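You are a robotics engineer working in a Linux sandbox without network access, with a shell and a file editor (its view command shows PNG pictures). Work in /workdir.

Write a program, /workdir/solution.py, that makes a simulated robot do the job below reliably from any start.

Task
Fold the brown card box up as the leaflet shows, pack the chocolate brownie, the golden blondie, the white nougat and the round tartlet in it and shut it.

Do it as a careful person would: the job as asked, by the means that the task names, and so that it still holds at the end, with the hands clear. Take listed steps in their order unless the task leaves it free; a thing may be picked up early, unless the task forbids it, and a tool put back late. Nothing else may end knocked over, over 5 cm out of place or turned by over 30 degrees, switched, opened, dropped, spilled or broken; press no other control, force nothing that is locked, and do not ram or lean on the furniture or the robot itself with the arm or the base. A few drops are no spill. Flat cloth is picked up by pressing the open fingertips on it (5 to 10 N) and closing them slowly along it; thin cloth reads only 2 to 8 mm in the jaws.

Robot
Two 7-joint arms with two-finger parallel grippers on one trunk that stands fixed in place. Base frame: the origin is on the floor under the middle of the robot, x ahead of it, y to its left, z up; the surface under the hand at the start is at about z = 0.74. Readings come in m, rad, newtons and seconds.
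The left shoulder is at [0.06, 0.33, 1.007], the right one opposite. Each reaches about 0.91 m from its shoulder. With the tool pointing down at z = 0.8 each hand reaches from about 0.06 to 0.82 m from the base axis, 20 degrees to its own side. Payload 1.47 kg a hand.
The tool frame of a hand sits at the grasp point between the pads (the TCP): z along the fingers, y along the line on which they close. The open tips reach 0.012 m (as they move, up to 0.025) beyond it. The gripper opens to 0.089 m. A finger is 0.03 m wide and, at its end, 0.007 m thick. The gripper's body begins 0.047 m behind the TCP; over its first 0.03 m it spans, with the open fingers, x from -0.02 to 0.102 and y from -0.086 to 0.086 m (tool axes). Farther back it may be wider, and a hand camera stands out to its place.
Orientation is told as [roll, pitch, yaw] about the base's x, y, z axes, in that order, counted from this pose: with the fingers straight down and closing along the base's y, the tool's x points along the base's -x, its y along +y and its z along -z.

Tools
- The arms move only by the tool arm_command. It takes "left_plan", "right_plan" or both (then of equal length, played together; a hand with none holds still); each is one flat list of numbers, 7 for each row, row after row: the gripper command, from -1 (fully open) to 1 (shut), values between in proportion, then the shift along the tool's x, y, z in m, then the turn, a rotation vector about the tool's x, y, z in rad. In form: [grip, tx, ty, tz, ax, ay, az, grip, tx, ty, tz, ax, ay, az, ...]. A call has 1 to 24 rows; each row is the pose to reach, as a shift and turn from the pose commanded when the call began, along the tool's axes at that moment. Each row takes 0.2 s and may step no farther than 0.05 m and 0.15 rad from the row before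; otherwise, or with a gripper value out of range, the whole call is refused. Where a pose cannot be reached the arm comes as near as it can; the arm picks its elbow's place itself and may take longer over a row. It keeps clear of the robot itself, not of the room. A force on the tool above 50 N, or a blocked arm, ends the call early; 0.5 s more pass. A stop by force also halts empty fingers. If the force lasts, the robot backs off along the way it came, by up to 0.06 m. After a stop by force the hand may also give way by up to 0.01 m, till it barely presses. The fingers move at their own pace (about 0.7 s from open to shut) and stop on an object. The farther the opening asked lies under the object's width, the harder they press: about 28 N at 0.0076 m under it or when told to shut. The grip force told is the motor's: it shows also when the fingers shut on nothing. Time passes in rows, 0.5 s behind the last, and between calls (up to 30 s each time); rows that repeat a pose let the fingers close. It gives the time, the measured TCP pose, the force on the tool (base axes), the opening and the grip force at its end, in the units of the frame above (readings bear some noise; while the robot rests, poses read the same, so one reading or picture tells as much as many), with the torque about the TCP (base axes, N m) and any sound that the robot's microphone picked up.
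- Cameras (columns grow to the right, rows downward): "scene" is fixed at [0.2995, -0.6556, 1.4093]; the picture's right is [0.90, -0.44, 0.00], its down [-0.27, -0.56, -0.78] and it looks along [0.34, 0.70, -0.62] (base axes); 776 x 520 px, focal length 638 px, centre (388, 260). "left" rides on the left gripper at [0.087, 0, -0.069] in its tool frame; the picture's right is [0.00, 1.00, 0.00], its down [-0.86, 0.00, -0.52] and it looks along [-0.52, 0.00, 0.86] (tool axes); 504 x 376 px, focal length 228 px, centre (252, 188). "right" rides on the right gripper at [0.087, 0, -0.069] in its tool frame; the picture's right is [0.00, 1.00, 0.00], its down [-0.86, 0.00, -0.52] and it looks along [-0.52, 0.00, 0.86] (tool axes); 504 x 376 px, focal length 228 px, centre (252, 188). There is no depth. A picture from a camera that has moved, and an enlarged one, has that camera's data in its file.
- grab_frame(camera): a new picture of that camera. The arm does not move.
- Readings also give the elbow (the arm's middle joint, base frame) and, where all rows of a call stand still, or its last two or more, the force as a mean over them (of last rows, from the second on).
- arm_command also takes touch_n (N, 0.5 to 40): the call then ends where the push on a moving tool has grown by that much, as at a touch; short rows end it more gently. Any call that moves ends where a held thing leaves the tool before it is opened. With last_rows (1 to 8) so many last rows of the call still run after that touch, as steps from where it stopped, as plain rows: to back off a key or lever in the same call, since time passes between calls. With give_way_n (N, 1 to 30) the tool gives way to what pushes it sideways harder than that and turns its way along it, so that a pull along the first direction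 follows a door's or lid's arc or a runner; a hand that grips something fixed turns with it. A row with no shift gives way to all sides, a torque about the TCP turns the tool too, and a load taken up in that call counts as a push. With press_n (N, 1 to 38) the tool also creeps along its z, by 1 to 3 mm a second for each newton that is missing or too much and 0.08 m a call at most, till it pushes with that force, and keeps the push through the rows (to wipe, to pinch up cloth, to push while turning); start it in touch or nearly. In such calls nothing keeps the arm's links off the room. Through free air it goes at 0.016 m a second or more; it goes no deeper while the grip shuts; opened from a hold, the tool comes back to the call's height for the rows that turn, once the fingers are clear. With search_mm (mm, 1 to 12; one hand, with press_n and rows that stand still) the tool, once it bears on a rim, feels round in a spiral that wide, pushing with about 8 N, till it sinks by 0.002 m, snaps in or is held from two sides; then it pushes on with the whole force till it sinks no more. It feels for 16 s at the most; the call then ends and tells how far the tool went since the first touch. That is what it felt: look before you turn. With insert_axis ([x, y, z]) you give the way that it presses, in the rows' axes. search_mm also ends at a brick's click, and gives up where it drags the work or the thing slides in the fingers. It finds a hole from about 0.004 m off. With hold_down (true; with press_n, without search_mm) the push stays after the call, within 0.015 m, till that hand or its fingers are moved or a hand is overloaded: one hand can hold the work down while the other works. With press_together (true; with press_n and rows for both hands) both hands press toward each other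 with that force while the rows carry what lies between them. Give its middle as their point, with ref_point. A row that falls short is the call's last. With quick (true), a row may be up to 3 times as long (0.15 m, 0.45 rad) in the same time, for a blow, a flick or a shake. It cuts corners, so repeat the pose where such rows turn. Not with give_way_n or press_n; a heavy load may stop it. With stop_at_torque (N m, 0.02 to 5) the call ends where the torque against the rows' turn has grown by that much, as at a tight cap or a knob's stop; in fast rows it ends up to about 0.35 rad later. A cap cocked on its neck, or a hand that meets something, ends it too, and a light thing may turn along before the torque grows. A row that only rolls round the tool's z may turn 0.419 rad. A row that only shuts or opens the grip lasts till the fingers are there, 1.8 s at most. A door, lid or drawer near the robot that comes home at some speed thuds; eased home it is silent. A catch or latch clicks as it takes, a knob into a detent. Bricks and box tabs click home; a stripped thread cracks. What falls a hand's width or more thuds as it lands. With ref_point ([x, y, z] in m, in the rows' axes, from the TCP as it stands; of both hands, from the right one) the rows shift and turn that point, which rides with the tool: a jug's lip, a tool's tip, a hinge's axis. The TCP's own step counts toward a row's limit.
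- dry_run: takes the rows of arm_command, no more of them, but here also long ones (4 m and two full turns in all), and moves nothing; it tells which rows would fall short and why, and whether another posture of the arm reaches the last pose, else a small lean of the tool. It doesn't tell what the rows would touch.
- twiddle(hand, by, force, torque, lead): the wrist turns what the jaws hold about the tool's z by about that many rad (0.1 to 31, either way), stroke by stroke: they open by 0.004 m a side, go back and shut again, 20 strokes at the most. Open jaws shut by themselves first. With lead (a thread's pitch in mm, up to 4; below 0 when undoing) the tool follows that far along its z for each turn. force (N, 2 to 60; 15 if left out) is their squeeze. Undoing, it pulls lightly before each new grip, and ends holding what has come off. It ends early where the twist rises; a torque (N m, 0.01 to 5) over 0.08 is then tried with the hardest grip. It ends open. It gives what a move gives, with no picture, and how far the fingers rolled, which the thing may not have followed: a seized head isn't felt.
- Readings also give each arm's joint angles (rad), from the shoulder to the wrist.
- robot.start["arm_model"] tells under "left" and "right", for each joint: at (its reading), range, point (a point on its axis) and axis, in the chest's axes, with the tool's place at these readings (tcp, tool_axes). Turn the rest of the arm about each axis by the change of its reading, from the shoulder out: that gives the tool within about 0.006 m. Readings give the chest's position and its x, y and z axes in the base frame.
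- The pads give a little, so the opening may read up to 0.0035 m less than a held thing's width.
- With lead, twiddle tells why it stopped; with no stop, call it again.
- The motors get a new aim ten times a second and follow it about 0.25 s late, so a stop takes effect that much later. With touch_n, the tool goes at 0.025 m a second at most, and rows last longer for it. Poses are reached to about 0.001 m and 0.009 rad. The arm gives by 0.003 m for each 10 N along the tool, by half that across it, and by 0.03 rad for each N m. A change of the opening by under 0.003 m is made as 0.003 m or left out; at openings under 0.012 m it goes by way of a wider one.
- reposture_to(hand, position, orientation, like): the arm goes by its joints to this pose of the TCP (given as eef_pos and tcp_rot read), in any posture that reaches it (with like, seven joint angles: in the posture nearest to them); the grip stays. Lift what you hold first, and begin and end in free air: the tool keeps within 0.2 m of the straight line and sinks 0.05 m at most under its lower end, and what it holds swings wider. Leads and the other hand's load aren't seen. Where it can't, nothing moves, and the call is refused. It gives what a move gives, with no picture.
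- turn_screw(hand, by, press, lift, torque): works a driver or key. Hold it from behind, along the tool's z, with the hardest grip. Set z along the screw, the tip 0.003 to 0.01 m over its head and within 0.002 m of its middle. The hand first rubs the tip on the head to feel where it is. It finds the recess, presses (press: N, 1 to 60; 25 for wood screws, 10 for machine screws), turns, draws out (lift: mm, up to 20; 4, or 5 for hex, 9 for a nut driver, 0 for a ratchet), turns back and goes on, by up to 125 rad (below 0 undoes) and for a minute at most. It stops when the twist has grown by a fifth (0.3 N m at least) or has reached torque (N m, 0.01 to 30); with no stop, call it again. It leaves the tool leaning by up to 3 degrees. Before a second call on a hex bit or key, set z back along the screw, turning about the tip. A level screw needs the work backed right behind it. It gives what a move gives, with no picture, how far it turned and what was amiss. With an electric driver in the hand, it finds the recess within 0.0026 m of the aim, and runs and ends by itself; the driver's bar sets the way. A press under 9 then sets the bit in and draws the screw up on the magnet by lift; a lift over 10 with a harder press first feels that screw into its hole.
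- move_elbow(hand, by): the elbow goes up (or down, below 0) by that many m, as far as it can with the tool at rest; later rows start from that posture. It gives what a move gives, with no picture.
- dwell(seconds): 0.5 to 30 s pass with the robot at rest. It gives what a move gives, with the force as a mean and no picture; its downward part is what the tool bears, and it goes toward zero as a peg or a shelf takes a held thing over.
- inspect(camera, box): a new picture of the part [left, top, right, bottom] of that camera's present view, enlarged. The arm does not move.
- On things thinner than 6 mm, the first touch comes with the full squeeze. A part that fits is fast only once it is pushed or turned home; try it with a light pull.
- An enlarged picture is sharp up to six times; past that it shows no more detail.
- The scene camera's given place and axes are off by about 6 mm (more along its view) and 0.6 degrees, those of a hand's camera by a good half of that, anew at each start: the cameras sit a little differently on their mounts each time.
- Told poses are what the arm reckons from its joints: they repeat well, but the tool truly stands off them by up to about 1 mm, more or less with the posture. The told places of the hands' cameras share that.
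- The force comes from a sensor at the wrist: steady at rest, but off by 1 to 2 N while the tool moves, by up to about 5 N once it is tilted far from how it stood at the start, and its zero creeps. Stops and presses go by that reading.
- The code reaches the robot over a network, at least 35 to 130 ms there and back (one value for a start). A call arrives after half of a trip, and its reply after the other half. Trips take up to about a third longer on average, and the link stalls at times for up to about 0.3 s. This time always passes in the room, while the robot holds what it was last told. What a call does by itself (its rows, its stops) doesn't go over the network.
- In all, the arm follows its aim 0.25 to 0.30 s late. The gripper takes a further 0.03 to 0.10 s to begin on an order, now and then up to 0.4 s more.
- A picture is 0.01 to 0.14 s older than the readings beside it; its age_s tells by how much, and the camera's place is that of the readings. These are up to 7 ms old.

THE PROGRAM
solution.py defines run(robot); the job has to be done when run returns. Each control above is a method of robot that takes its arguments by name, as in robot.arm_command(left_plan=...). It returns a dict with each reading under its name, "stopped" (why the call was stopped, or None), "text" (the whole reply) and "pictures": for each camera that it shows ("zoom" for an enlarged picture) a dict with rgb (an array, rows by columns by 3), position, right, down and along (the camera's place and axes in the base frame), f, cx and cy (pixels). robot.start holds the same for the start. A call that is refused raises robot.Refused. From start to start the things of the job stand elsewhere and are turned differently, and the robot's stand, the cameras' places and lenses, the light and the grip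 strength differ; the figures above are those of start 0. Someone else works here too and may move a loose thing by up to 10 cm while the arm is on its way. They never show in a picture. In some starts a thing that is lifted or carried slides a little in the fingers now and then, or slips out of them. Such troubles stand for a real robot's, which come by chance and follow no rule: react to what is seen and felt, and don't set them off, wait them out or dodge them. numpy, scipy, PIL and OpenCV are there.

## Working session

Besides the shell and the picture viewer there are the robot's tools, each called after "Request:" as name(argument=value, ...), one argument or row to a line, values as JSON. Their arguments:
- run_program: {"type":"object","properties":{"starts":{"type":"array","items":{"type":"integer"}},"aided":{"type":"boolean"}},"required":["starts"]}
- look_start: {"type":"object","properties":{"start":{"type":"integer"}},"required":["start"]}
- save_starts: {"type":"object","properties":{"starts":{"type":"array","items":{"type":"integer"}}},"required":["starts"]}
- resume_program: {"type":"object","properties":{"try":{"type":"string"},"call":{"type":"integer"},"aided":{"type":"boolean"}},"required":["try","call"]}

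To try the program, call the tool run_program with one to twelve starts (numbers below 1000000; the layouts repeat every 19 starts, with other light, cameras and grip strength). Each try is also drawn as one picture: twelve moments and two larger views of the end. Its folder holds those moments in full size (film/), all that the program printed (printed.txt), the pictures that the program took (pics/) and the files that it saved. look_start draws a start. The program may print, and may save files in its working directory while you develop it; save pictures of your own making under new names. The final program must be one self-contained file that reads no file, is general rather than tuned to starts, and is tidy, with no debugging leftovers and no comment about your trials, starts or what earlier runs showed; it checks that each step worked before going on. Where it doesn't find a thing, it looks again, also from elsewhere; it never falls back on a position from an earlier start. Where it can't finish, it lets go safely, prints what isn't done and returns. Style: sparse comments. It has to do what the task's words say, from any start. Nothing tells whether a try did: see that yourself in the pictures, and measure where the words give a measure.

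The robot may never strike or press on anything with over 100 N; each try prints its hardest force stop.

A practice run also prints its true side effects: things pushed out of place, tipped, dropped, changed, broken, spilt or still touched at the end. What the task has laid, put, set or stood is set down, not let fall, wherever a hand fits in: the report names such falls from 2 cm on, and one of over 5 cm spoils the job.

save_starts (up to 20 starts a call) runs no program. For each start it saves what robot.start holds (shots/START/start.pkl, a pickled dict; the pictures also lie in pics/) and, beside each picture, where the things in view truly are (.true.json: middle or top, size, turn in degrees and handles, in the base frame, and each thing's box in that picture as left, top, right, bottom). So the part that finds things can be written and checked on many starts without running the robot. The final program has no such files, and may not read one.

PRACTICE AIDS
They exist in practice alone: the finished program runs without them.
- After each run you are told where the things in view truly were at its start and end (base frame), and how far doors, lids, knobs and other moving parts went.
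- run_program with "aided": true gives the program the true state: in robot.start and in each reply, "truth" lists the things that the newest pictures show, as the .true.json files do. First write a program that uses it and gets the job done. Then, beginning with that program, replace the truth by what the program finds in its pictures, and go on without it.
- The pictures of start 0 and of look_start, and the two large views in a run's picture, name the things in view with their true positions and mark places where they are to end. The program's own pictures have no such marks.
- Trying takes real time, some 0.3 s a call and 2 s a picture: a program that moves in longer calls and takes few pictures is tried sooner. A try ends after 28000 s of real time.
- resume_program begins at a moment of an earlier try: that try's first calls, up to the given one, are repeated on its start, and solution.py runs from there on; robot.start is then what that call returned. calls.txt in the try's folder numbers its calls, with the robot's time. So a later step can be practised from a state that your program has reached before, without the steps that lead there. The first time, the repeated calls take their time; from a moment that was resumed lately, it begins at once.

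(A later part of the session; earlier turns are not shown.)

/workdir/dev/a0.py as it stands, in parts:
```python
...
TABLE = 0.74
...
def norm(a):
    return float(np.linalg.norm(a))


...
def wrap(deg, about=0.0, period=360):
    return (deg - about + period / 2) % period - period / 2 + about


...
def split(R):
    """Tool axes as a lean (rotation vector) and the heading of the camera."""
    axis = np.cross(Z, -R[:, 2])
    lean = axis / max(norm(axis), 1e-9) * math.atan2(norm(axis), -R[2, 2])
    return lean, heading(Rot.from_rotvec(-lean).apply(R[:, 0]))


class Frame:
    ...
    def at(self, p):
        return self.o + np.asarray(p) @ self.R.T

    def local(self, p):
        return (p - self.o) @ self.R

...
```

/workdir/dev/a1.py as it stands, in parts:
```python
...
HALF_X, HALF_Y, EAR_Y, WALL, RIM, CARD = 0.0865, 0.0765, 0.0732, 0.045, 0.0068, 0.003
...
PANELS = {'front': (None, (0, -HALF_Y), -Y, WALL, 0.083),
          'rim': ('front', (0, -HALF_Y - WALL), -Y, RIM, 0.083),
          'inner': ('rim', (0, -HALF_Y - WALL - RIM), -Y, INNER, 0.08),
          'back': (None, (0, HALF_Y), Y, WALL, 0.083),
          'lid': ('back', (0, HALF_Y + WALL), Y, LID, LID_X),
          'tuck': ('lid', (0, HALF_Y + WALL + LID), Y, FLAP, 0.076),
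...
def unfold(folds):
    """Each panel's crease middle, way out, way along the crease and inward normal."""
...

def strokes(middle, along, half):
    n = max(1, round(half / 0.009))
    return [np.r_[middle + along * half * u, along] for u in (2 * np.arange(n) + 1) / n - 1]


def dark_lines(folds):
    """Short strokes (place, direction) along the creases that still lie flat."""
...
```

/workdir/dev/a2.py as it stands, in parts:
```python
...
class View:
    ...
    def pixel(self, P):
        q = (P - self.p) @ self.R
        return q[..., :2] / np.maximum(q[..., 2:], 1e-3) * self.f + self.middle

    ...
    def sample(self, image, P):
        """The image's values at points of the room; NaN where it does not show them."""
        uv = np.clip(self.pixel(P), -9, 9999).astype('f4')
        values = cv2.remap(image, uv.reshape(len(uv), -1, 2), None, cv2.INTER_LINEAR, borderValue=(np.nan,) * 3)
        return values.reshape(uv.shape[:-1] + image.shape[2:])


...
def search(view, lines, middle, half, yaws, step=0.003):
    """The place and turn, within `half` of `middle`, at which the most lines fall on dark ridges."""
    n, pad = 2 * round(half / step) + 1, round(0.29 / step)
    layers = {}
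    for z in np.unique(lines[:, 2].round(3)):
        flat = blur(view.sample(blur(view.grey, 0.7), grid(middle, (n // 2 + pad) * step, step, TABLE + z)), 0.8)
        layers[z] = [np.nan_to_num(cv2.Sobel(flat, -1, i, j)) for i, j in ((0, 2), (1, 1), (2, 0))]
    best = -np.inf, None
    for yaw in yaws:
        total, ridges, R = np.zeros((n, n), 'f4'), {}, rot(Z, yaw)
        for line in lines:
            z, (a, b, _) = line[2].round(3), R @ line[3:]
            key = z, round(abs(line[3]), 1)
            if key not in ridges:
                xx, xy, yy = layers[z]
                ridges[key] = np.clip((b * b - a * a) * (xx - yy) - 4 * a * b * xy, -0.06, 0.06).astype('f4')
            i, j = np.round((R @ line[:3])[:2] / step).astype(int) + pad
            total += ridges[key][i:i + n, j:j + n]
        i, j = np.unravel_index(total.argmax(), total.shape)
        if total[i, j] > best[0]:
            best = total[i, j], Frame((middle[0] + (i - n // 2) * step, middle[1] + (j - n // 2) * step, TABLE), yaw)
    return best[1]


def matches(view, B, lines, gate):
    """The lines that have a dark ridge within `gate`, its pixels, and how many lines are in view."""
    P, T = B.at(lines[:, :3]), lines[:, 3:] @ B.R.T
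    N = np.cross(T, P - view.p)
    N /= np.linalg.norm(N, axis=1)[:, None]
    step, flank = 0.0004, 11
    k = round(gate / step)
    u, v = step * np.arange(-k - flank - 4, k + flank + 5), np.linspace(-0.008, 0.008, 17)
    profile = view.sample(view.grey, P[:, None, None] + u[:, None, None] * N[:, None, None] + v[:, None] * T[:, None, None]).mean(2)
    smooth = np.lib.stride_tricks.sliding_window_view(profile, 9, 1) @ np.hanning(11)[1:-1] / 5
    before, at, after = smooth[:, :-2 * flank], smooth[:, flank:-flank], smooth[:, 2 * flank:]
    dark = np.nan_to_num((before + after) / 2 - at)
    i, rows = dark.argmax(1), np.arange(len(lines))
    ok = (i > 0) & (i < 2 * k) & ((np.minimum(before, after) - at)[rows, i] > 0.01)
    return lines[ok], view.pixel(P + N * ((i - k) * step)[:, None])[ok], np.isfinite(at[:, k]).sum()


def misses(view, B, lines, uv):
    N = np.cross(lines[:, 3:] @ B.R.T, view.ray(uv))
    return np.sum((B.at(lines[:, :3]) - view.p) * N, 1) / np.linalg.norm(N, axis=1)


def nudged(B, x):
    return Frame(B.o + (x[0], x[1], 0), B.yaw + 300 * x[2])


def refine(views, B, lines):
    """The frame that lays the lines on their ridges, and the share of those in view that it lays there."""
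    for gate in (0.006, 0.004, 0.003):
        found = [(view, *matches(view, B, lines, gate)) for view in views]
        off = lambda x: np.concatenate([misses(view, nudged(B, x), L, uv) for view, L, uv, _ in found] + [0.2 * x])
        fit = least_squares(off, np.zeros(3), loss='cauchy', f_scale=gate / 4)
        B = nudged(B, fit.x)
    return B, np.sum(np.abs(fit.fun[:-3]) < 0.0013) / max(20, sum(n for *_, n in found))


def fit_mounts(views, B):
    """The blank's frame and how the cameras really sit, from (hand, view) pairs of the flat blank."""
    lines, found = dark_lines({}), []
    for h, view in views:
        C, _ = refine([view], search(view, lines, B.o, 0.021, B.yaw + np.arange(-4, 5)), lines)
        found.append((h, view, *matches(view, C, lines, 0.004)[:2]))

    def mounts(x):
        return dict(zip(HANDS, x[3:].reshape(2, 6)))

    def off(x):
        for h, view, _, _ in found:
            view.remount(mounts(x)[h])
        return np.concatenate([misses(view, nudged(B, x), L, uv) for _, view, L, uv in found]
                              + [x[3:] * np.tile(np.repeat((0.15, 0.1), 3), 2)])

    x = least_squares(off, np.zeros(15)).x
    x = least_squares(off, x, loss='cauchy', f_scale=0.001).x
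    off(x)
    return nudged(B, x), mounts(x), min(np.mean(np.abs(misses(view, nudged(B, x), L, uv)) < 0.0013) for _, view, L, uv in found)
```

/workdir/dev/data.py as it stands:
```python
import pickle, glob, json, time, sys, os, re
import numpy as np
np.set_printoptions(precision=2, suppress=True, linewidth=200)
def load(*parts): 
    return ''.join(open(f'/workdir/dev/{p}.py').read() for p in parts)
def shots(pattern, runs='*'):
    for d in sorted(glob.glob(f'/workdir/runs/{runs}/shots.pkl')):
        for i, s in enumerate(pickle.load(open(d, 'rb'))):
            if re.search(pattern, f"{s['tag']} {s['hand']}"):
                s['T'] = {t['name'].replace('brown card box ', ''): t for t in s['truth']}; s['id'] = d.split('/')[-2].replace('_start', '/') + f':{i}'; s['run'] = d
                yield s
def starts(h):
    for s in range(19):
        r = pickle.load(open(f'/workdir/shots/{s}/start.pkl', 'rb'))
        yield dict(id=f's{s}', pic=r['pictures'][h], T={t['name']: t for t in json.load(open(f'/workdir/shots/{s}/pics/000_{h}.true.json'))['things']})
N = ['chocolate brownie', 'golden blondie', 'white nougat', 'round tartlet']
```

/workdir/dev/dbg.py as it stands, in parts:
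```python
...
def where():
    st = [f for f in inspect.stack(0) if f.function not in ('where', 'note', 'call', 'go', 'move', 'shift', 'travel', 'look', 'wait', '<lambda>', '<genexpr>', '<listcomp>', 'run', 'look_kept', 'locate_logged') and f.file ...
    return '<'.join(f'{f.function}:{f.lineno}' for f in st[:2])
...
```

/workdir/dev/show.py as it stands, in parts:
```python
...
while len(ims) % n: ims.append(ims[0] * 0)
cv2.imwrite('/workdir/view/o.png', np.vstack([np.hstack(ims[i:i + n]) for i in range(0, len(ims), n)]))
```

```bash
cd /workdir; for s in 1 10 16 8; do grep -h "   locate" runs/048_start$s/trace.txt | sed -E 's/   locate //; s/approach:503<//' | awk '{printf "%s | ", $0} END {print ""}' | sed -E 's/ +/ /g' | cut -c1-1500; echo; done; python3 - <<'E'
import pickle
for i,s in enumerate(pickle.load(open('/workdir/runs/048_start16/shots.pkl','rb'))): print(i, s['tag'].split('<')[0].split(':')[0], s['tag'].split('<')[-1].split(':')[0], s['hand'][0], end='; ')
E
```

```text
raise_side:704 off 0.7 err [ 0.6 -0.5] 0.5 | raise_side:706 off 1.0 err [ 0.4 -0.8] 0.6 | raise_side:704 off 2.4 err [ 0. -0.] -0.2 | raise_side:706 off 1.3 err [0.3 0.1] 0.1 | fold_ears:744 off 4.8 err [ 2.7 -0.3] 0.4 | fold_ears:748 off None err [-0. 0.2] -0.5 | fold_ears:748 off 1.9 err [-0. 0.4] -0.2 | fold_ears:744 off 2.1 err [ 0.4 -0.3] 0.5 | fold_ears:748 off None err [ 0.1 -0.4] 0.5 | fold_ears:748 off 3.3 err [1.9 0.4] 0.3 | raise_front:761 off 2.3 err [1.6 0.5] 0.1 | raise_front:770<front_wall:1066 off None err [ 0.2 -1. ] 0.0 | bend_flaps:898 off 1.6 err [ 1.1 -0.5] 0.2 | make_room:1077 off None err [-0. 0.3] -0.1 | pack_bake:975 off None err [0. 0.] 0.0 | pack_bake:985 off None err [-6. -2.7] -0.6 | pack_bake:975 off None err [0. 0.] 0.0 | pack_bake:985 off None err [0. 0.]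 0.0 | pack_bake:975 off None err [0. 0.] 0.0 | pack_bake:985 off None err [0. 0.] 0.0 | pack_bake:975 off None err [0. 0.] 0.0 | pack_bake:985 off None err [0. 0.] 0.0 | raise_lid:1005 off None err [0. 0.] 0.0 | wings_in:1019 off None err [0. 0.] 0.0 | tuck_in:1048 off None err [ 0. -0.1] 0.0 | finish:1084 off None err [0.1 0. ] 0.0 | 

raise_side:704 off 0.7 err [-1.1 -0.5] 0.1 | raise_side:706 off 1.3 err [-0.1 -1. ] 0.4 | raise_side:704 off 4.3 err [-0.8 -1.8] -0.6 | raise_side:706 off 2.3 err [-0.8 0.1] -0.5 | fold_ears:744 off 2.6 err [ 0.5 -1.1] -0.1 | fold_ears:748 off None err [ 0.1 -0.8] -0.3 | fold_ears:748 off 3.3 err [-0.5 1.8] -0.1 | fold_ears:744 off 1.8 err [-1.3 -0.6] 0.1 | fold_ears:748 off None err [-0.6 -0.3] 0.3 | fold_ears:748 off 2.0 err [-1.3 0.2] -0.3 | raise_front:761 off 2.3 err [-0.4 -1.3] -0.4 | raise_front:761 off None err [-0.9 11. ] -1.2 | raise_front:761 off 1.4 err [-0.3 -1. ] -0.2 | raise_front:770<front_wall:1066 off 2.9 err [-1.3 -1.2] -0.8 | bend_flaps:898 off 4.5 err [-0.1 -1.5] -0.1 | make_room:1077 off None err [-0.2 0.4] 0.0 | pack_bake:975 off None err [-0.1 0.1] 0.1 | pack_bake:985 off None err [0. 0.] 0.0 | pack_bake:975 off None err [0. 0.] 0.0 | pack_bake:985 off None err [0. 0.] 0.0 | pack_bake:975 off None err [0. 0.] 0.0 | pack_bake:985 off None err [0. 0.] 0.0 | pack_bake:975 off None err [0. 0.] 0.0 | pack_bake:985 off None err [0. 0.] 0.0 | raise_lid:1005 off None err [ 0.1 -0.1] -0.1 | wings_in:1019 off None err [-0.6 1. ] 0.3 | tuck_in:1048 off None err [-1.5 21.8] -0.1 | tuck_in:1048 off None err [0. 0.] 0.0 | finish:1084 off None err [ 0.9 -14.3] -4.1 | 

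raise_side:704 off 1.0 err [-0.4 -2. ] 0.4 | raise_side:706 off 1.7 err [-0. -1.5] 0.4 | raise_side:704 off 2.6 err [-0.2 -2. ] 0.2 | raise_side:706 off 1.3 err [-0.5 -1. ] 0.1 | fold_ears:744 off 4.4 err [ 0.6 -1.8] 0.1 | fold_ears:748 off None err [ 0.1 -0.4] -0.2 | fold_ears:748 off 1.2 err [-0.5 -0.7] -0.1 | fold_ears:744 off 3.2 err [-1.7 -2.1] 0.0 | fold_ears:748 off None err [-0.5 -0.4] 0.5 | fold_ears:748 off None err [ 0.1 -0.2] -0.2 | raise_front:761 off 2.3 err [ 0.2 -1.8] -0.1 | raise_front:770<front_wall:1066 off None err [ 0.5 -0.9] 0.1 | bend_flaps:898 off 4.1 err [-1. -3.4] -0.3 | make_room:1077 off None err [-0.4 0.3] -0.1 | pack_bake:975 off None err [0. 0.] 0.0 | pack_bake:985 off None err [0. 0.] 0.0 | pack_bake:975 off None err [0. 0.] 0.0 | pack_bake:985 off None err [0. 0.] 0.0 | pack_bake:975 off None err [0. 0.] 0.0 | pack_bake:985 off None err [0. 0.] 0.0 | pack_bake:975 off None err [0. 0.] 0.0 | pack_bake:985 off None err [0. 0.] 0.0 | raise_lid:1005 off None err [0.1 0.1] -0.0 | wings_in:1019 off None err [-0.4 0.3] 0.4 | tuck_in:1048 off None err [-0.5 21.3] -0.2 | tuck_in:1048 off None err [0. 0.] 0.0 | finish:1084 off None err [ -1.5 -14.6] -4.9 | 

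raise_side:704 off 1.1 err [-0.8 0.4] 0.4 | raise_side:706 off 1.9 err [0. 1.] -0.0 | raise_side:704 off 2.8 err [-1. 0.7] -0.3 | raise_side:706 off 2.3 err [-0.4 0.3] -0.2 | fold_ears:744 off 1.4 err [0.9 0.3] 0.1 | fold_ears:748 off None err [-0.2 -0. ] -0.1 | fold_ears:748 off 2.5 err [-1. 1.8] -0.3 | fold_ears:744 off 2.0 err [-2.1 0.4] 0.1 | fold_ears:748 off None err [-0.2 -0. ] 0.1 | fold_ears:748 off 2.1 err [-0.1 1.9] -0.0 | raise_front:761 off 1.6 err [-0.3 1.3] -0.2 | raise_front:770<front_wall:1066 off 7.7 err [-4. 1.1] -1.8 | bend_flaps:898 off 2.7 err [-0.9 -1.2] -0.2 | make_room:1077 off None err [-0.1 0.1] 0.0 | pack_bake:975 off None err [ 0.1 -0. ] -0.1 | pack_bake:985 off None err [0. 0.] 0.0 | 

0 0 overview survey l; 1 0 overview survey r; 2 0 overview find_box r; 3 0 overview find_box r; 4 0 overview find_box r; 5 0 calibrate lay_out l; 6 0 calibrate lay_out r; 7 0 calibrate lay_out l; 8 0 calibrate lay_out r; 9 0 calibrate lay_out l; 10 0 calibrate lay_out r; 11 1 locate approach l; 12 1 locate approach r; 13 1 locate raise_side l; 14 1 locate raise_side r; 15 2 locate approach l; 16 2 locate approach r; 17 2 locate raise_side l; 18 2 locate raise_side r; 19 3 locate approach l; 20 3 locate approach r; 21 3 locate fold_ears l; 22 3 locate fold_ears r; 23 3 locate fold_ears l; 24 3 locate fold_ears r; 25 4 locate approach l; 26 4 locate approach r; 27 4 locate fold_ears l; 28 4 locate fold_ears r; 29 4 locate fold_ears l; 30 4 locate fold_ears r; 31 5 locate approach l; 32 5 locate approach r; 33 5 locate raise_front l; 34 5 locate raise_front r; 35 6 locate approach l; 36 6 locate approach r; 37 7 make_room 7 make_room l; 38 7 make_room 7 make_room r; 39 8 overview find_bake l; 40 8 hover_over pack_bake l; 41 8 pack_bake 8 pack_bake l; 42 8 pack_bake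 8 pack_bake r; 43 8 pack_bake 8 pack_bake l; 44 8 pack_bake 8 pack_bake r; 45 9 overview find_bake l; 46 9 hover_over pack_bake l; 47 9 pack_bake 9 pack_bake l; 48 9 pack_bake 9 pack_bake r; 49 9 pack_bake 9 pack_bake l; 50 9 pack_bake 9 pack_bake r; 51 10 overview find_bake l; 52 10 hover_over pack_bake l; 53 10 pack_bake 10 pack_bake l; 54 10 pack_bake 10 pack_bake r; 55 10 pack_bake 10 pack_bake l; 56 10 pack_bake 10 pack_bake r; 57 11 overview find_bake l; 58 11 hover_over pack_bake l; 59 11 pack_bake 11 pack_bake l; 60 11 pack_bake 11 pack_bake r; 61 11 pack_bake 11 pack_bake l; 62 11 pack_bake 11 pack_bake r; 63 12 approach raise_lid l; 64 12 approach raise_lid r; 65 12 wings_in 12 wings_in l; 66 12 wings_in 12 wings_in r; 67 13 approach tuck_in l; 68 13 approach tuck_in r; 69 13 approach tuck_in l; 70 13 approach tuck_in r; 71 14 finish 14 finish l; 72 14 finish 14 finish r; 
```

```bash
cd /workdir; cat > dev/showi.py <<'E'
"""showi.py cols scale run_dir idx..."""
import sys, pickle, cv2, numpy as np
n, k, d = int(sys.argv[1]), float(sys.argv[2]), sys.argv[3]
S = pickle.load(open(d + '/shots.pkl', 'rb')); ims = []
for i in map(int, sys.argv[4:]):
    s = S[i]; im = cv2.resize(s['pic']['rgb'][..., ::-1], (int(504 * k), int(376 * k)), interpolation=cv2.INTER_AREA if k < 1 else cv2.INTER_CUBIC)
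    cv2.putText(im, f"{i} {s['tag'][:34]} {s['hand'][0]}", (4, 14), 0, 0.45, (0, 0, 255), 1); ims.append(im)
while len(ims) % n: ims.append(ims[0] * 0)
cv2.imwrite('/workdir/view/o.png', np.vstack([np.hstack(ims[i:i + n]) for i in range(0, len(ims), n)]))
E
python3 dev/showi.py 3 1 runs/048_start16 25 26 31 32 35 36 37 38 41 42 61 62
```

```text
(no output)
```

View /workdir/view/o.png

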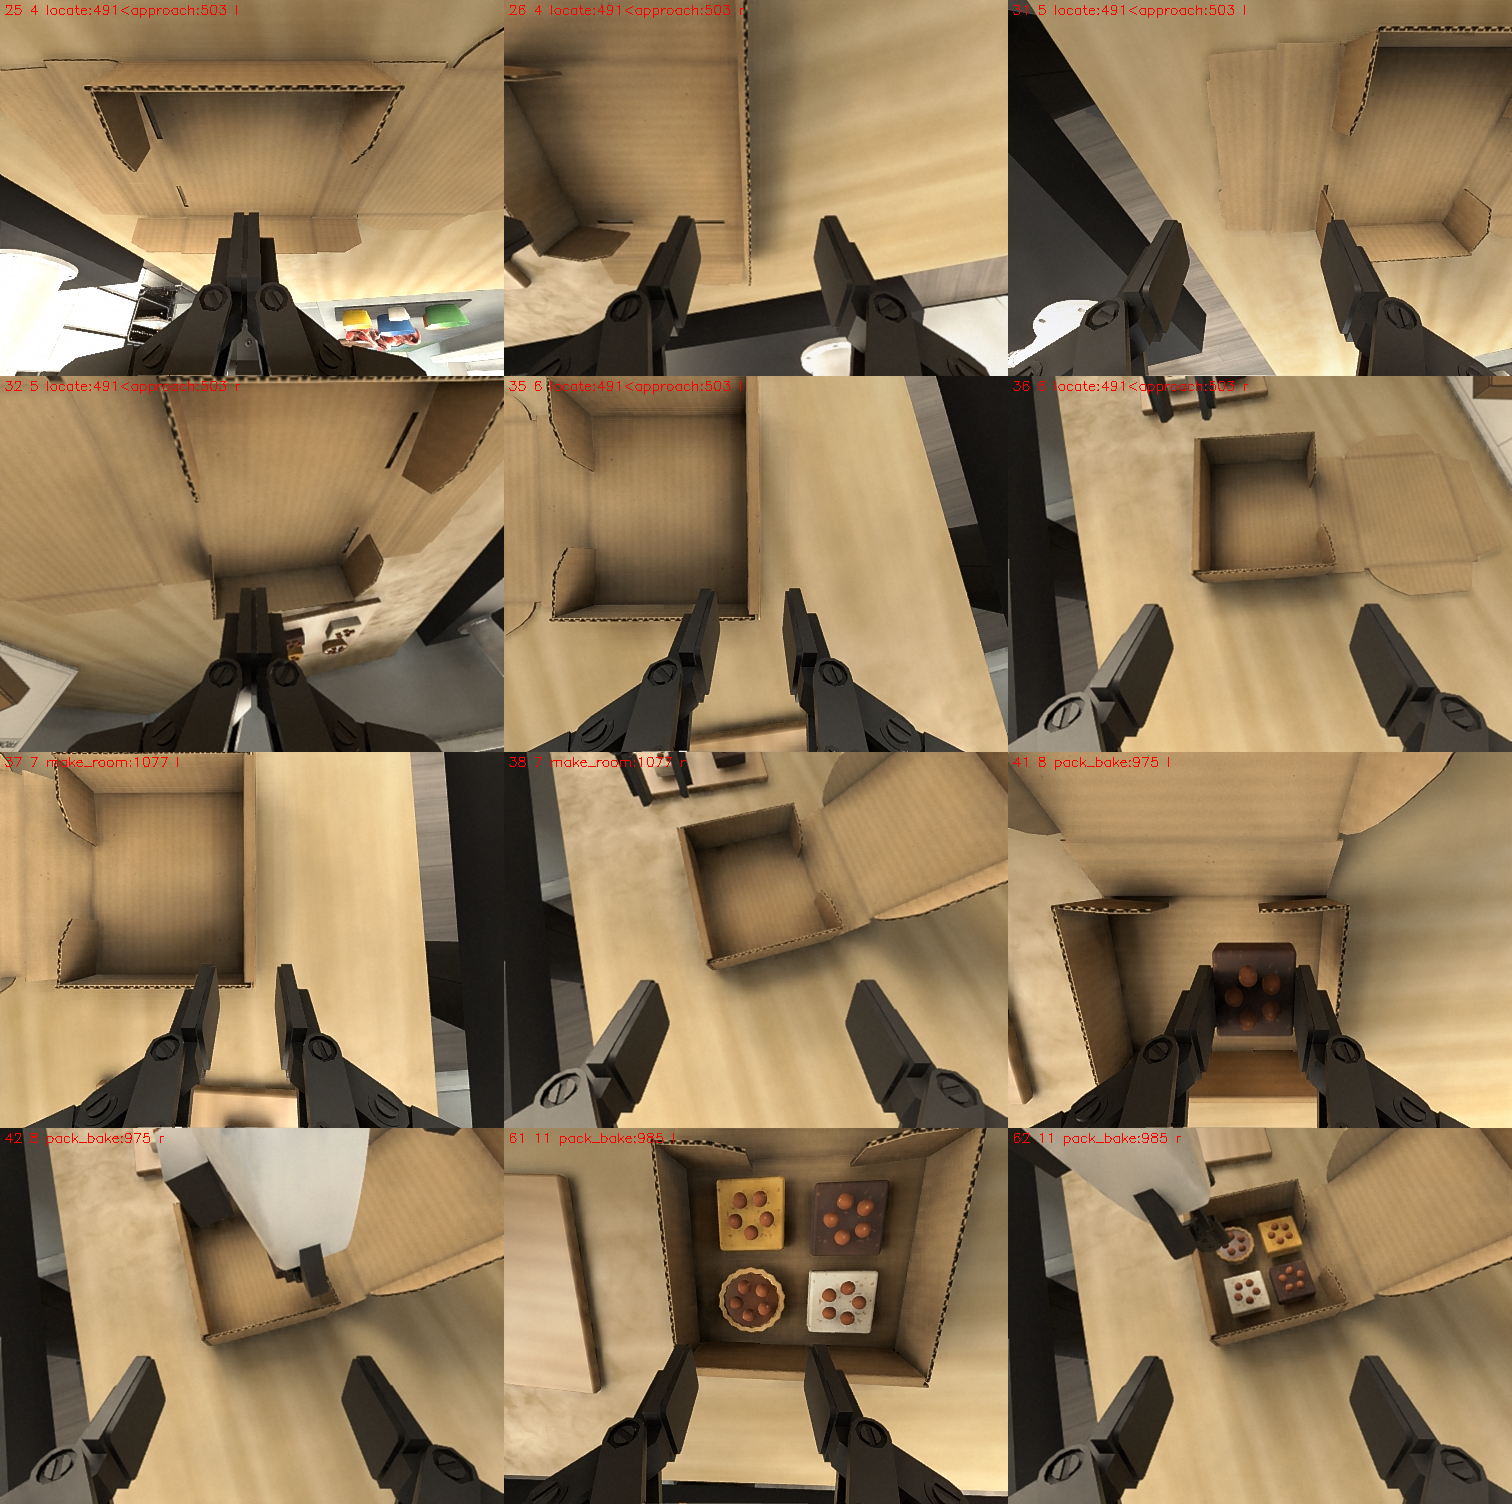

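```bash
cd /workdir; python3 dev/showi.py 3 1 runs/048_start16 63 64 65 66 69 70 71 72 40; cp view/o.png view/o1.png; python3 dev/showi.py 3 1 runs/048_start10 -1 -2 -3; python3 -c "
import cv2,numpy as np
cv2.imwrite('/workdir/view/o.png', np.vstack([cv2.imread('/workdir/view/o1.png'),cv2.imread('/workdir/view/o.png')]))"
```

```text
(no output)
```

View /workdir/view/o.png

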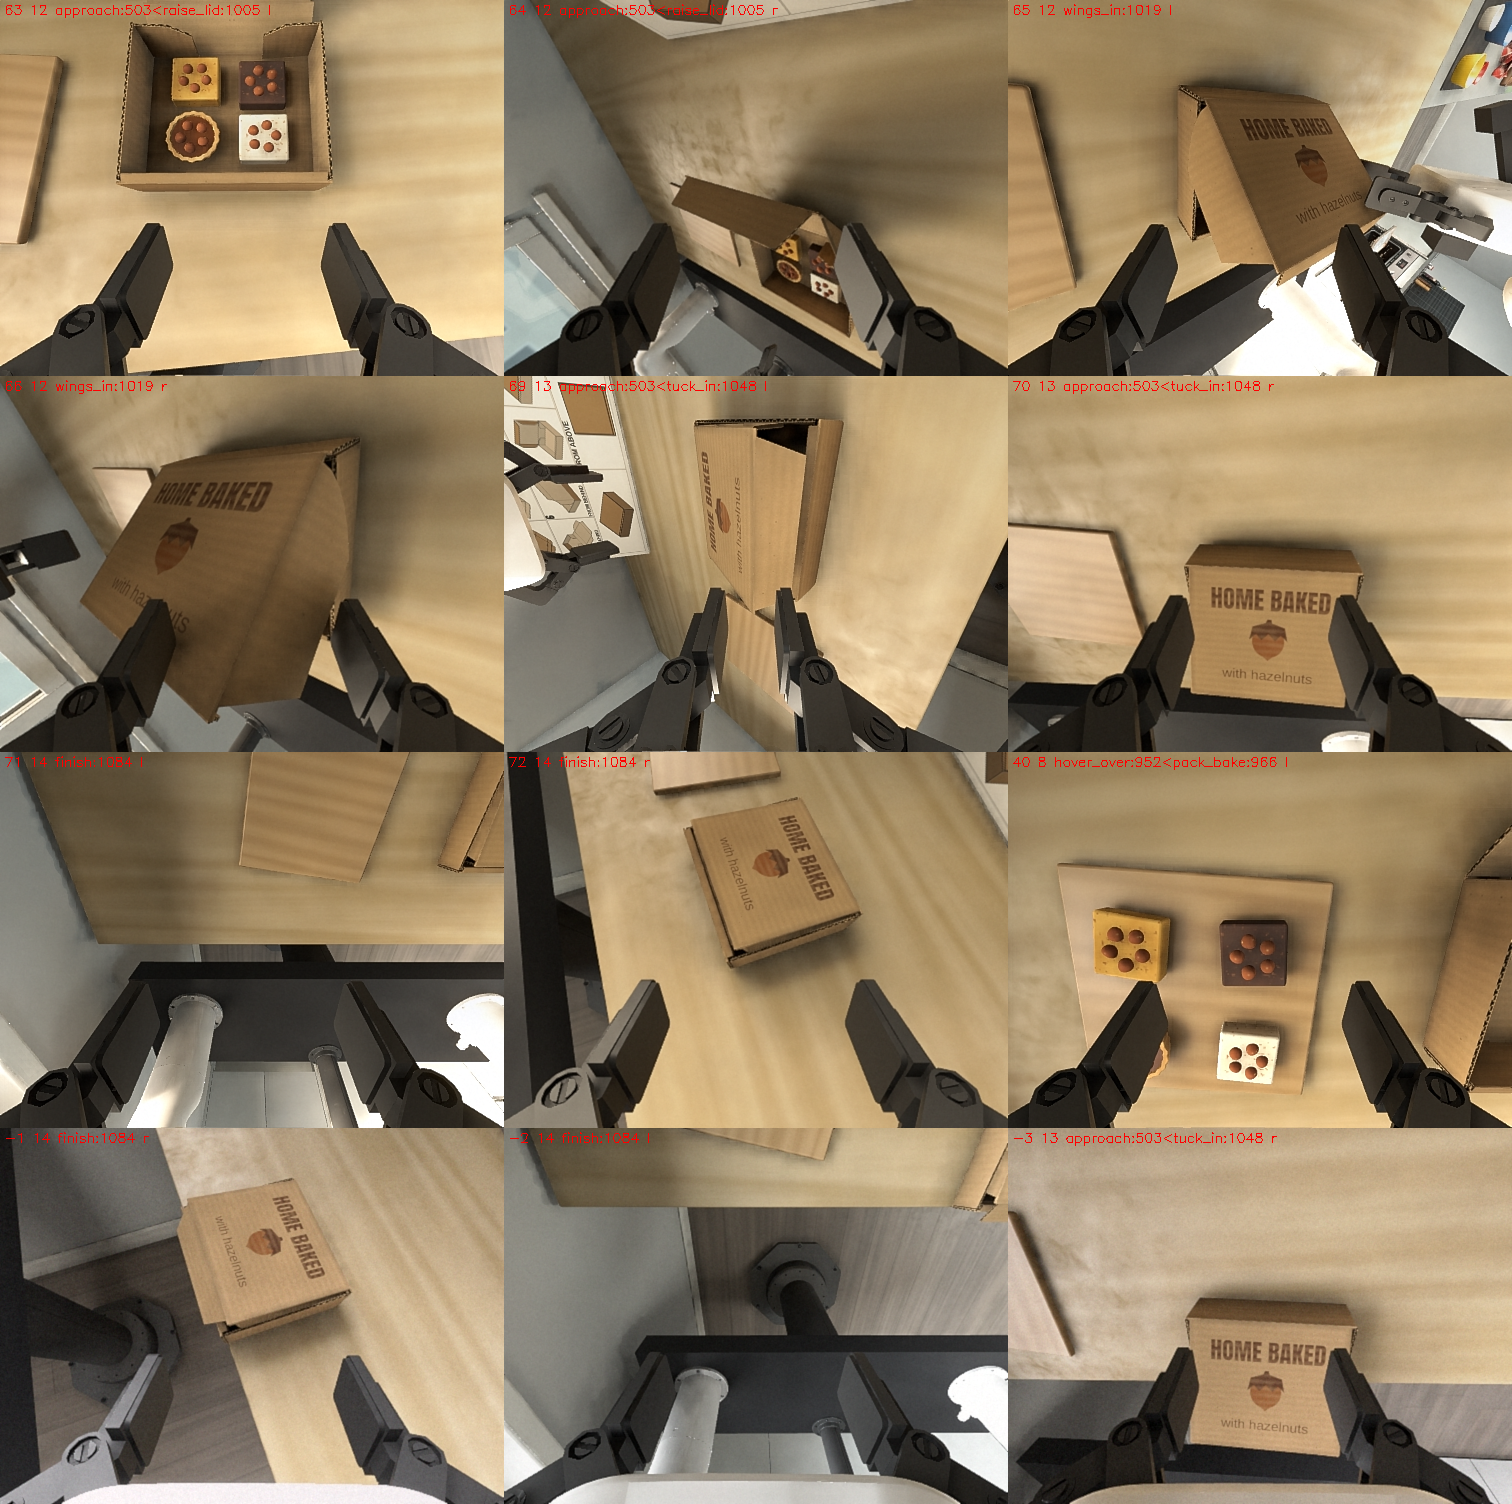

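```bash
cd /workdir
cp -r dev dev_ctx3 2>/dev/null; cat > dev/trk.py <<'E'
from data import *
exec(load('a0','a1','a2','a3'))
NAMES = {'front': 'front wall', 'rim': 'wall top', 'inner': 'inner wall', 'back': 'back wall', 'lid': 'lid', 'tuck': 'lid flap'}
for s_, n_ in ((-1, 'left'), (1, 'right')):
    NAMES.update({('side', s_): n_ + ' side', ('wing', s_): n_ + ' lid wing', ('ear', s_, -1): n_ + ' front ear', ('ear', s_, 1): n_ + ' back ear'})
def true_frame(T):
    b = T.get('brown card box')
    if not b: return None
    pts = [((0, 0), b['centre'][:2])] + [(p, T[k]['pivot'][:2]) for k, p in (('front wall', (0, -HALF_Y)), ('back wall', (0, HALF_Y)), ('left side', (-HALF_X, 0)), ('right side', (HALF_X, 0))) if k in T and 'pivot' in T[k]]
    f = lambda x: np.r_[np.concatenate([Frame((*x[:2], 0), x[2]).at((*p, 0))[:2] - q for p, q in pts]), (x[2] - b['yaw']) * 0.001]
    x = least_squares(f, [*b['centre'][:2], b['yaw']]).x
    return Frame((*x[:2], TABLE), wrap(x[2], -100))
def true_folds(s):
    T = {**s['seen'], **s['T']}
    return {k: T[n]['now'] for k, n in NAMES.items() if n in T and abs(T[n]['now']) > 3}
def view_of(s): return View(s['pic'], s['mount'], s['w'])
def pairs(pattern, runs='048*'):
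    out = {}
    for s in shots(pattern, runs): out.setdefault((s['run'], s['tag'], tuple(s['hands']['left'][0]), tuple(s['hands']['right'][0])), []).append(s)
    return list(out.values())
def crop(s, pts, k=3, size=(500, 400)):
    v = view_of(s); uv = v.pixel(pts); c = np.clip((np.clip(uv, 0, (503, 375)).min(0) + np.clip(uv, 0, (503, 375)).max(0)) / 2, 0, (503, 375))
    M = np.array([[k, 0, size[0] / 2 - k * c[0]], [0, k, size[1] / 2 - k * c[1]]])
    return cv2.warpAffine(s['pic']['rgb'][..., ::-1].copy(), M, size, flags=cv2.INTER_CUBIC), (lambda P: v.pixel(P) @ M[:, :2].T + M[:, 2])
def sheet(ims, n):
    while len(ims) % n: ims.append(ims[0] * 0)
    cv2.imwrite('/workdir/view/o.png', np.vstack([np.hstack(ims[i:i + n]) for i in range(0, len(ims), n)]))
E
cd dev; cat > /tmp/t.py <<'E'
import sys; sys.path.insert(0,'/workdir/dev')
from trk import *
S = list(shots('.', '048_start16')); ims=[]
for i,k in ((25,2),(37,2),(63,2.5),(69,2.5),(70,3),(72,2.5)):
    s=S[i]; B=true_frame({**s['seen'],**s['T']}); folds=true_folds(s)
    im,px=crop(s,B.at(np.array([(x,y,0.03) for x in(-.09,.09) for y in(-.08,.08)])),k,(700,560))
    for name,(hinge,way,along,normal) in unfold(folds).items():
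        L,H=PANELS[name][3:]
        q=[hinge+along*H,hinge+along*H+way*L,hinge-along*H+way*L,hinge-along*H]
        for a,b in zip(q,q[1:]+q[:1]):
            for t in np.linspace(0,1,int(norm(a-b)/0.008)+2):
                u=px(B.at(a+(b-a)*t)); cv2.circle(im,tuple(np.clip(u,-99,9999).round().astype(int).tolist()),1,(255,0,0),-1)
    ims.append(im)
sheet(ims,2)
E
python3 /tmp/t.py
```

```text
(no output)
```

View /workdir/view/o.png

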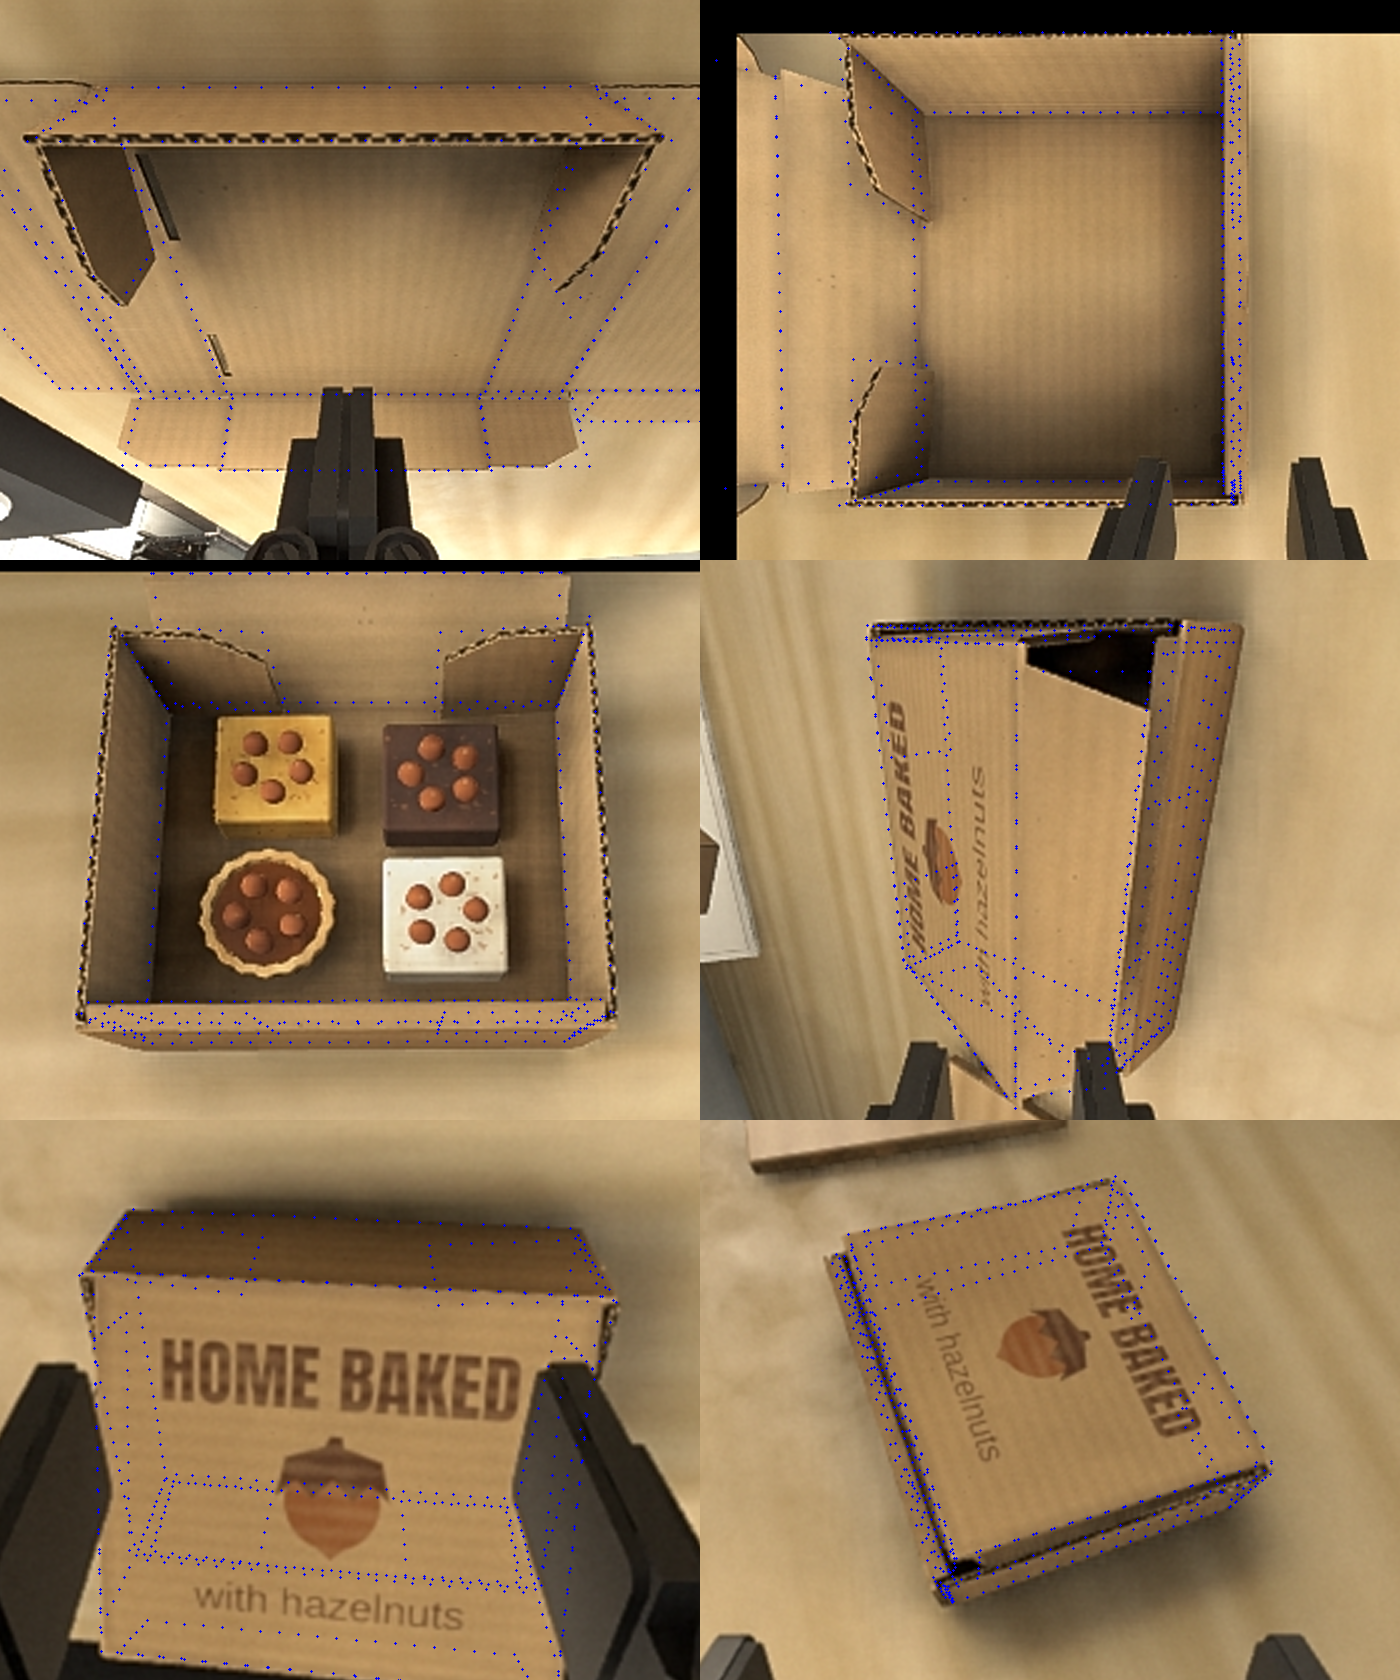

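```bash
cd /workdir/dev; python3 - <<'E'
a1 = open('a1.py').read()
i = a1.index('def strokes(')
a1 = a1[:i] + '''def strokes(middle, along, half, dark):
    n = max(1, round(half / 0.009))
    return [np.r_[middle + along * half * u, along, dark] for u in (2 * np.arange(n) + 1) / n - 1]


def edge_lines(folds, name):
    """Strokes on the cut edge that is on top of a side wall or an ear, else on the outside of a panel's crease."""
    panels, (parent, _, _, length, half) = unfold(folds), PANELS[name]
    hinge, way, along, normal = panels[name]
    if name[0] == 'side':
        return strokes(hinge + way * (length - 0.0005), along, half, 1)
    if name[0] == 'ear':
        return strokes(hinge + way * 0.022 + panels[parent][1] * 0.0195, way, 0.014, 1)
    corner = normal + (panels[parent][3] if parent else Z)
    return strokes(hinge - corner / norm(corner) * 0.0018, along, half - 0.004, 0)


def box_lines(folds):
    """Short strokes (place, direction, dark line or mere change of shade) on the parts whose place is certain."""
    out = []
    for name, (hinge, way, along, normal) in unfold(folds).items():
        if not folds.get(name) and normal[2] > 0.99 and name not in ('rim', 'inner'):
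            line = strokes(hinge + normal * CARD / 2, along, PANELS[name][4] - 0.003, 1)
            out += [s for s in line if name != 'front' or not 0.022 < abs(s[0]) < 0.068]
    if 'front' in folds:
        for name in [('side', -1), ('side', 1), 'front', 'rim', 'inner'] + ['back', 'lid'] * ('lid' in folds):
            out += edge_lines(folds, name)
    return np.array(out)


def unhidden(lines, folds, eye):
    """The strokes that no raised panel hides from a point."""
    P, seen = lines[:, :3], np.ones(len(lines), bool)
    for name, (hinge, way, along, normal) in unfold(folds).items():
        if hinge[2] + way[2] * 0.01 > CARD:
            t = (hinge - P) @ normal / ((eye - P) @ normal)
            hit = P + t[:, None] * (eye - P) - hinge
            u, v = hit @ way, hit @ along
            seen &= ~((t > 0) & (t < 1) & (u > -0.001) & (u < PANELS[name][3] - 0.001) & (np.abs(v) < PANELS[name][4]))
    return lines[seen]
'''
open('a1.py','w').write(a1)
a2 = open('a2.py').read()
i, j = a2.index('def matches('), a2.index('def misses(')
a2 = a2[:i] + '''def evidence(view, B, lines, gate):
    """Offsets across the strokes, up to `gate`, and how strongly the picture shows a stroke at each."""
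    P, T = B.at(lines[:, :3]), lines[:, 3:6] @ B.R.T
    N = np.cross(T, P - view.p)
    N /= np.linalg.norm(N, axis=1)[:, None]
    step, flank = 0.0004, 11
    k = round(gate / step)
    u, v = step * np.arange(-k - flank - 4, k + flank + 5), np.linspace(-0.008, 0.008, 17)
    profile = view.sample(view.grey, P[:, None, None] + u[:, None, None] * N[:, None, None] + v[:, None] * T[:, None, None]).mean(2)
    smooth = np.lib.stride_tricks.sliding_window_view(profile, 9, 1) @ np.hanning(11)[1:-1] / 5
    at = lambda shift: smooth[:, flank + shift:flank + shift + 2 * k + 1]
    ridge = np.minimum((at(-flank) + at(flank)) / 2 - at(0), 4 * (np.minimum(at(-flank), at(flank)) - at(0)))
    change = np.abs(at(2) - at(-2))
    return N[:, None] * u[flank + 4:-flank - 4, None], np.where(lines[:, 6:] > 0, ridge, change)


def matches(view, B, lines, gate):
    """The strokes that show within `gate`, their pixels, and how many strokes are in view."""
    offsets, strength = evidence(view, B, lines, gate)
    i, rows = np.nan_to_num(strength).argmax(1), np.arange(len(lines))
    ok = (i > 0) & (i < strength.shape[1] - 1) & (strength[rows, i] > 0.025)
    return lines[ok], view.pixel(B.at(lines[:, :3]) + offsets[rows, i])[ok], np.isfinite(strength).all(1).sum()


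''' + a2[j:]
a2 = a2.replace("np.cross(lines[:, 3:] @ B.R.T", "np.cross(lines[:, 3:6] @ B.R.T").replace("R @ line[3:]", "R @ line[3:6]")
a2 = a2.replace('''def refine(views, B, lines):
    """The frame that lays the lines on their ridges, and the share of those in view that it lays there."""
    for gate in (0.006, 0.004, 0.003):
        found = [(view, *matches(view, B, lines, gate)) for view in views]''', '''def refine(views, B, folds):
    """The frame that lays the box's lines on those of the pictures, and the share of those in view that it lays there."""
    lines = box_lines(folds)
    for gate in (0.006, 0.004, 0.003):
        found = [(view, *matches(view, B, unhidden(lines, folds, B.local(view.p)), gate)) for view in views]''')
a2 = a2.replace("lines, found = dark_lines({}), []", "lines, found = box_lines({}), []").replace("B.yaw + np.arange(-4, 5)), lines)", "B.yaw + np.arange(-4, 5)), {})")
open('a2.py','w').write(a2)
E
cat > /tmp/t.py <<'E'
import sys; sys.path.insert(0,'/workdir/dev')
from trk import *
rng=np.random.default_rng(0); res={}
for P in pairs(r'^([1-9]|1\d) .*(locate|make_room|pack_bake:9[78]|raise_lid|wings_in|tuck_in|finish)'):
    s=P[0]
    if 'hover' in s['tag']: continue
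    T={k:v for q in P for k,v in q['T'].items()}; Bt=true_frame(T)
    if Bt is None: continue
    folds=dict(s['B'][2]); views=[view_of(q) for q in P]
    if s['tag'].startswith('14'): folds.update(true_folds(s))
    out=[]
    for k in range(3):
        F0=nudged(Bt,np.r_[rng.normal(0,0.002,2),rng.normal(0,0.002)])
        F,fit=refine(views,F0,folds); out.append((*(Bt.local(F.o)[:2]*1000),F.yaw-Bt.yaw,fit))
    out=np.array(out); w=out[np.abs(out[:,:2]).max(1).argmax()]
    res.setdefault(s['tag'],[]).append('%4.1f %4.1f %4.1f f%.2f'%tuple(w))
for k,v in res.items(): print(k[:30].ljust(30),' | '.join(v[:6]))
E
python3 /tmp/t.py
```

```text
1 locate:491<approach:503       0.6 -0.5  0.5 f0.93 | -1.1 -0.5  0.1 f0.97 | -0.4 -2.0  0.4 f1.00 | -0.8  0.4  0.4 f0.99
1 locate:491<raise_side:706     0.5 -0.8  0.6 f0.75 | -0.2 -1.5  0.8 f0.79 | -0.0 -1.6  0.5 f0.77 | -0.4  0.7  0.3 f0.78
2 locate:491<approach:503       0.1  0.0 -0.1 f0.98 | -0.8 -1.9 -0.6 f0.79 | -0.2 -2.0  0.2 f0.98 | -1.0  0.7 -0.3 f0.96
2 locate:491<raise_side:706     0.3  0.1  0.1 f0.90 | -0.8  0.0 -0.5 f0.84 | -0.4 -1.1  0.1 f0.93 | -0.4  0.2 -0.2 f0.85
3 locate:491<approach:503       3.3 -0.2  0.5 f0.92 |  0.9 -1.1 -0.0 f0.89 |  0.4 -1.9  0.0 f0.90 |  1.1  0.2  0.1 f0.93
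3 locate:491<fold_ears:748      0.7 -0.4 -0.6 f0.50 | -0.5  0.4 -0.3 f0.87 |  2.5 -0.9 -0.1 f0.50 | -1.1  1.8 -0.2 f0.90 | -1.1 -2.1 -0.3 f0.35 | -0.8 -0.6 -0.1 f0.87
4 locate:491<approach:503      -0.1 -0.2  0.4 f0.89 | -1.5 -0.5  0.1 f0.89 | -2.1 -2.1 -0.1 f0.89 | -2.5  0.5  0.0 f0.89
4 locate:491<fold_ears:748     -3.9 -1.1 -2.1 f0.10 |  1.8  0.4  0.3 f0.88 | -4.5  0.4 -1.6 f0.20 | -1.3  0.2 -0.3 f0.80 |  2.1 -3.1  0.8 f0.05 |  0.2 -1.7  0.1 f0.77
5 locate:491<approach:503       1.6  0.4  0.1 f0.75 | -0.7 -1.4 -0.5 f0.78 | -1.0 -1.0 -0.3 f0.80 | -0.7 -1.1 -0.3 f0.78 | -1.0 -1.8 -0.4 f0.79 | -0.2  1.3 -0.1 f0.79
5 locate:491<raise_front:770    3.4 -0.3  0.4 f0.68 | -6.2 -0.8 -2.0 f0.75 |  3.8 -2.4  0.7 f0.57 | -3.0  1.1 -1.3 f0.67
6 locate:491<approach:503       0.6 -0.4  0.0 f0.80 |  0.6 -0.8  0.1 f0.67 |  1.4  7.4  0.3 f0.38 | -3.2 -0.4 -0.8 f0.70
7 make_room:1077               -1.3  0.0  0.2 f0.71 | -5.1 -0.9  0.1 f0.62 | 11.1 -1.9  0.3 f0.73 | -3.8  0.4  0.1 f0.69
8 pack_bake:975                -1.7 -0.8  0.0 f0.63 |  0.4 -0.8 -0.1 f0.44 |  0.7 -2.0  0.4 f0.68 | -4.0  0.6  0.7 f0.45
8 pack_bake:985                 0.1 -0.7 -0.1 f0.63 |  1.1 -0.8  0.2 f0.43 |  1.0  6.1 -0.5 f0.38 | -0.9  1.9 -1.4 f0.40
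9 pack_bake:975                 0.9 -0.7 -0.0 f0.61 |  0.4 -0.9  0.3 f0.59 |  0.7 -1.8  0.4 f0.62
9 pack_bake:985                -0.5 -0.6 -0.3 f0.67 |  0.7 -0.9  0.2 f0.48 |  0.9  6.6  0.3 f0.38
10 pack_bake:975                1.0  3.4  0.1 f0.41 |  0.7  5.8 -0.0 f0.23 |  0.5 -1.9  0.1 f0.30
10 pack_bake:985                1.2 -0.3 -0.1 f0.50 |  1.2 -0.9  0.3 f0.27 |  1.0 -1.7  0.5 f0.37
11 pack_bake:975               -1.5 -0.7  0.0 f0.57 | -0.5 -1.0  0.2 f0.48 |  0.1  6.6  0.5 f0.44
11 pack_bake:985               -0.3  8.0  0.1 f0.49 | -0.4 -0.1 -0.9 f0.57 |  0.3  6.7  0.5 f0.34
12 approach:503<raise_lid:1005 -2.2 -0.4  0.1 f0.66 |  1.5 -0.6 -0.1 f0.53 |  0.6 -1.7  0.0 f0.75
12 wings_in:1019                1.4 -7.1  1.8 f0.25 |  2.3 -0.3  0.6 f0.53 |  3.2 -1.9 -0.1 f0.52
13 approach:503<tuck_in:1048    0.1  5.5  0.4 f0.54 |  0.7 -1.1  0.4 f0.75 |  7.8 -1.1  0.2 f0.57 | -1.4 -1.9 -0.1 f0.56 |  0.5 -1.8  0.0 f0.62
14 finish:1084                  1.5  8.0  0.1 f0.52 |  0.7 -1.7 -0.2 f0.73 | -0.2 -2.0 -0.1 f0.74
```

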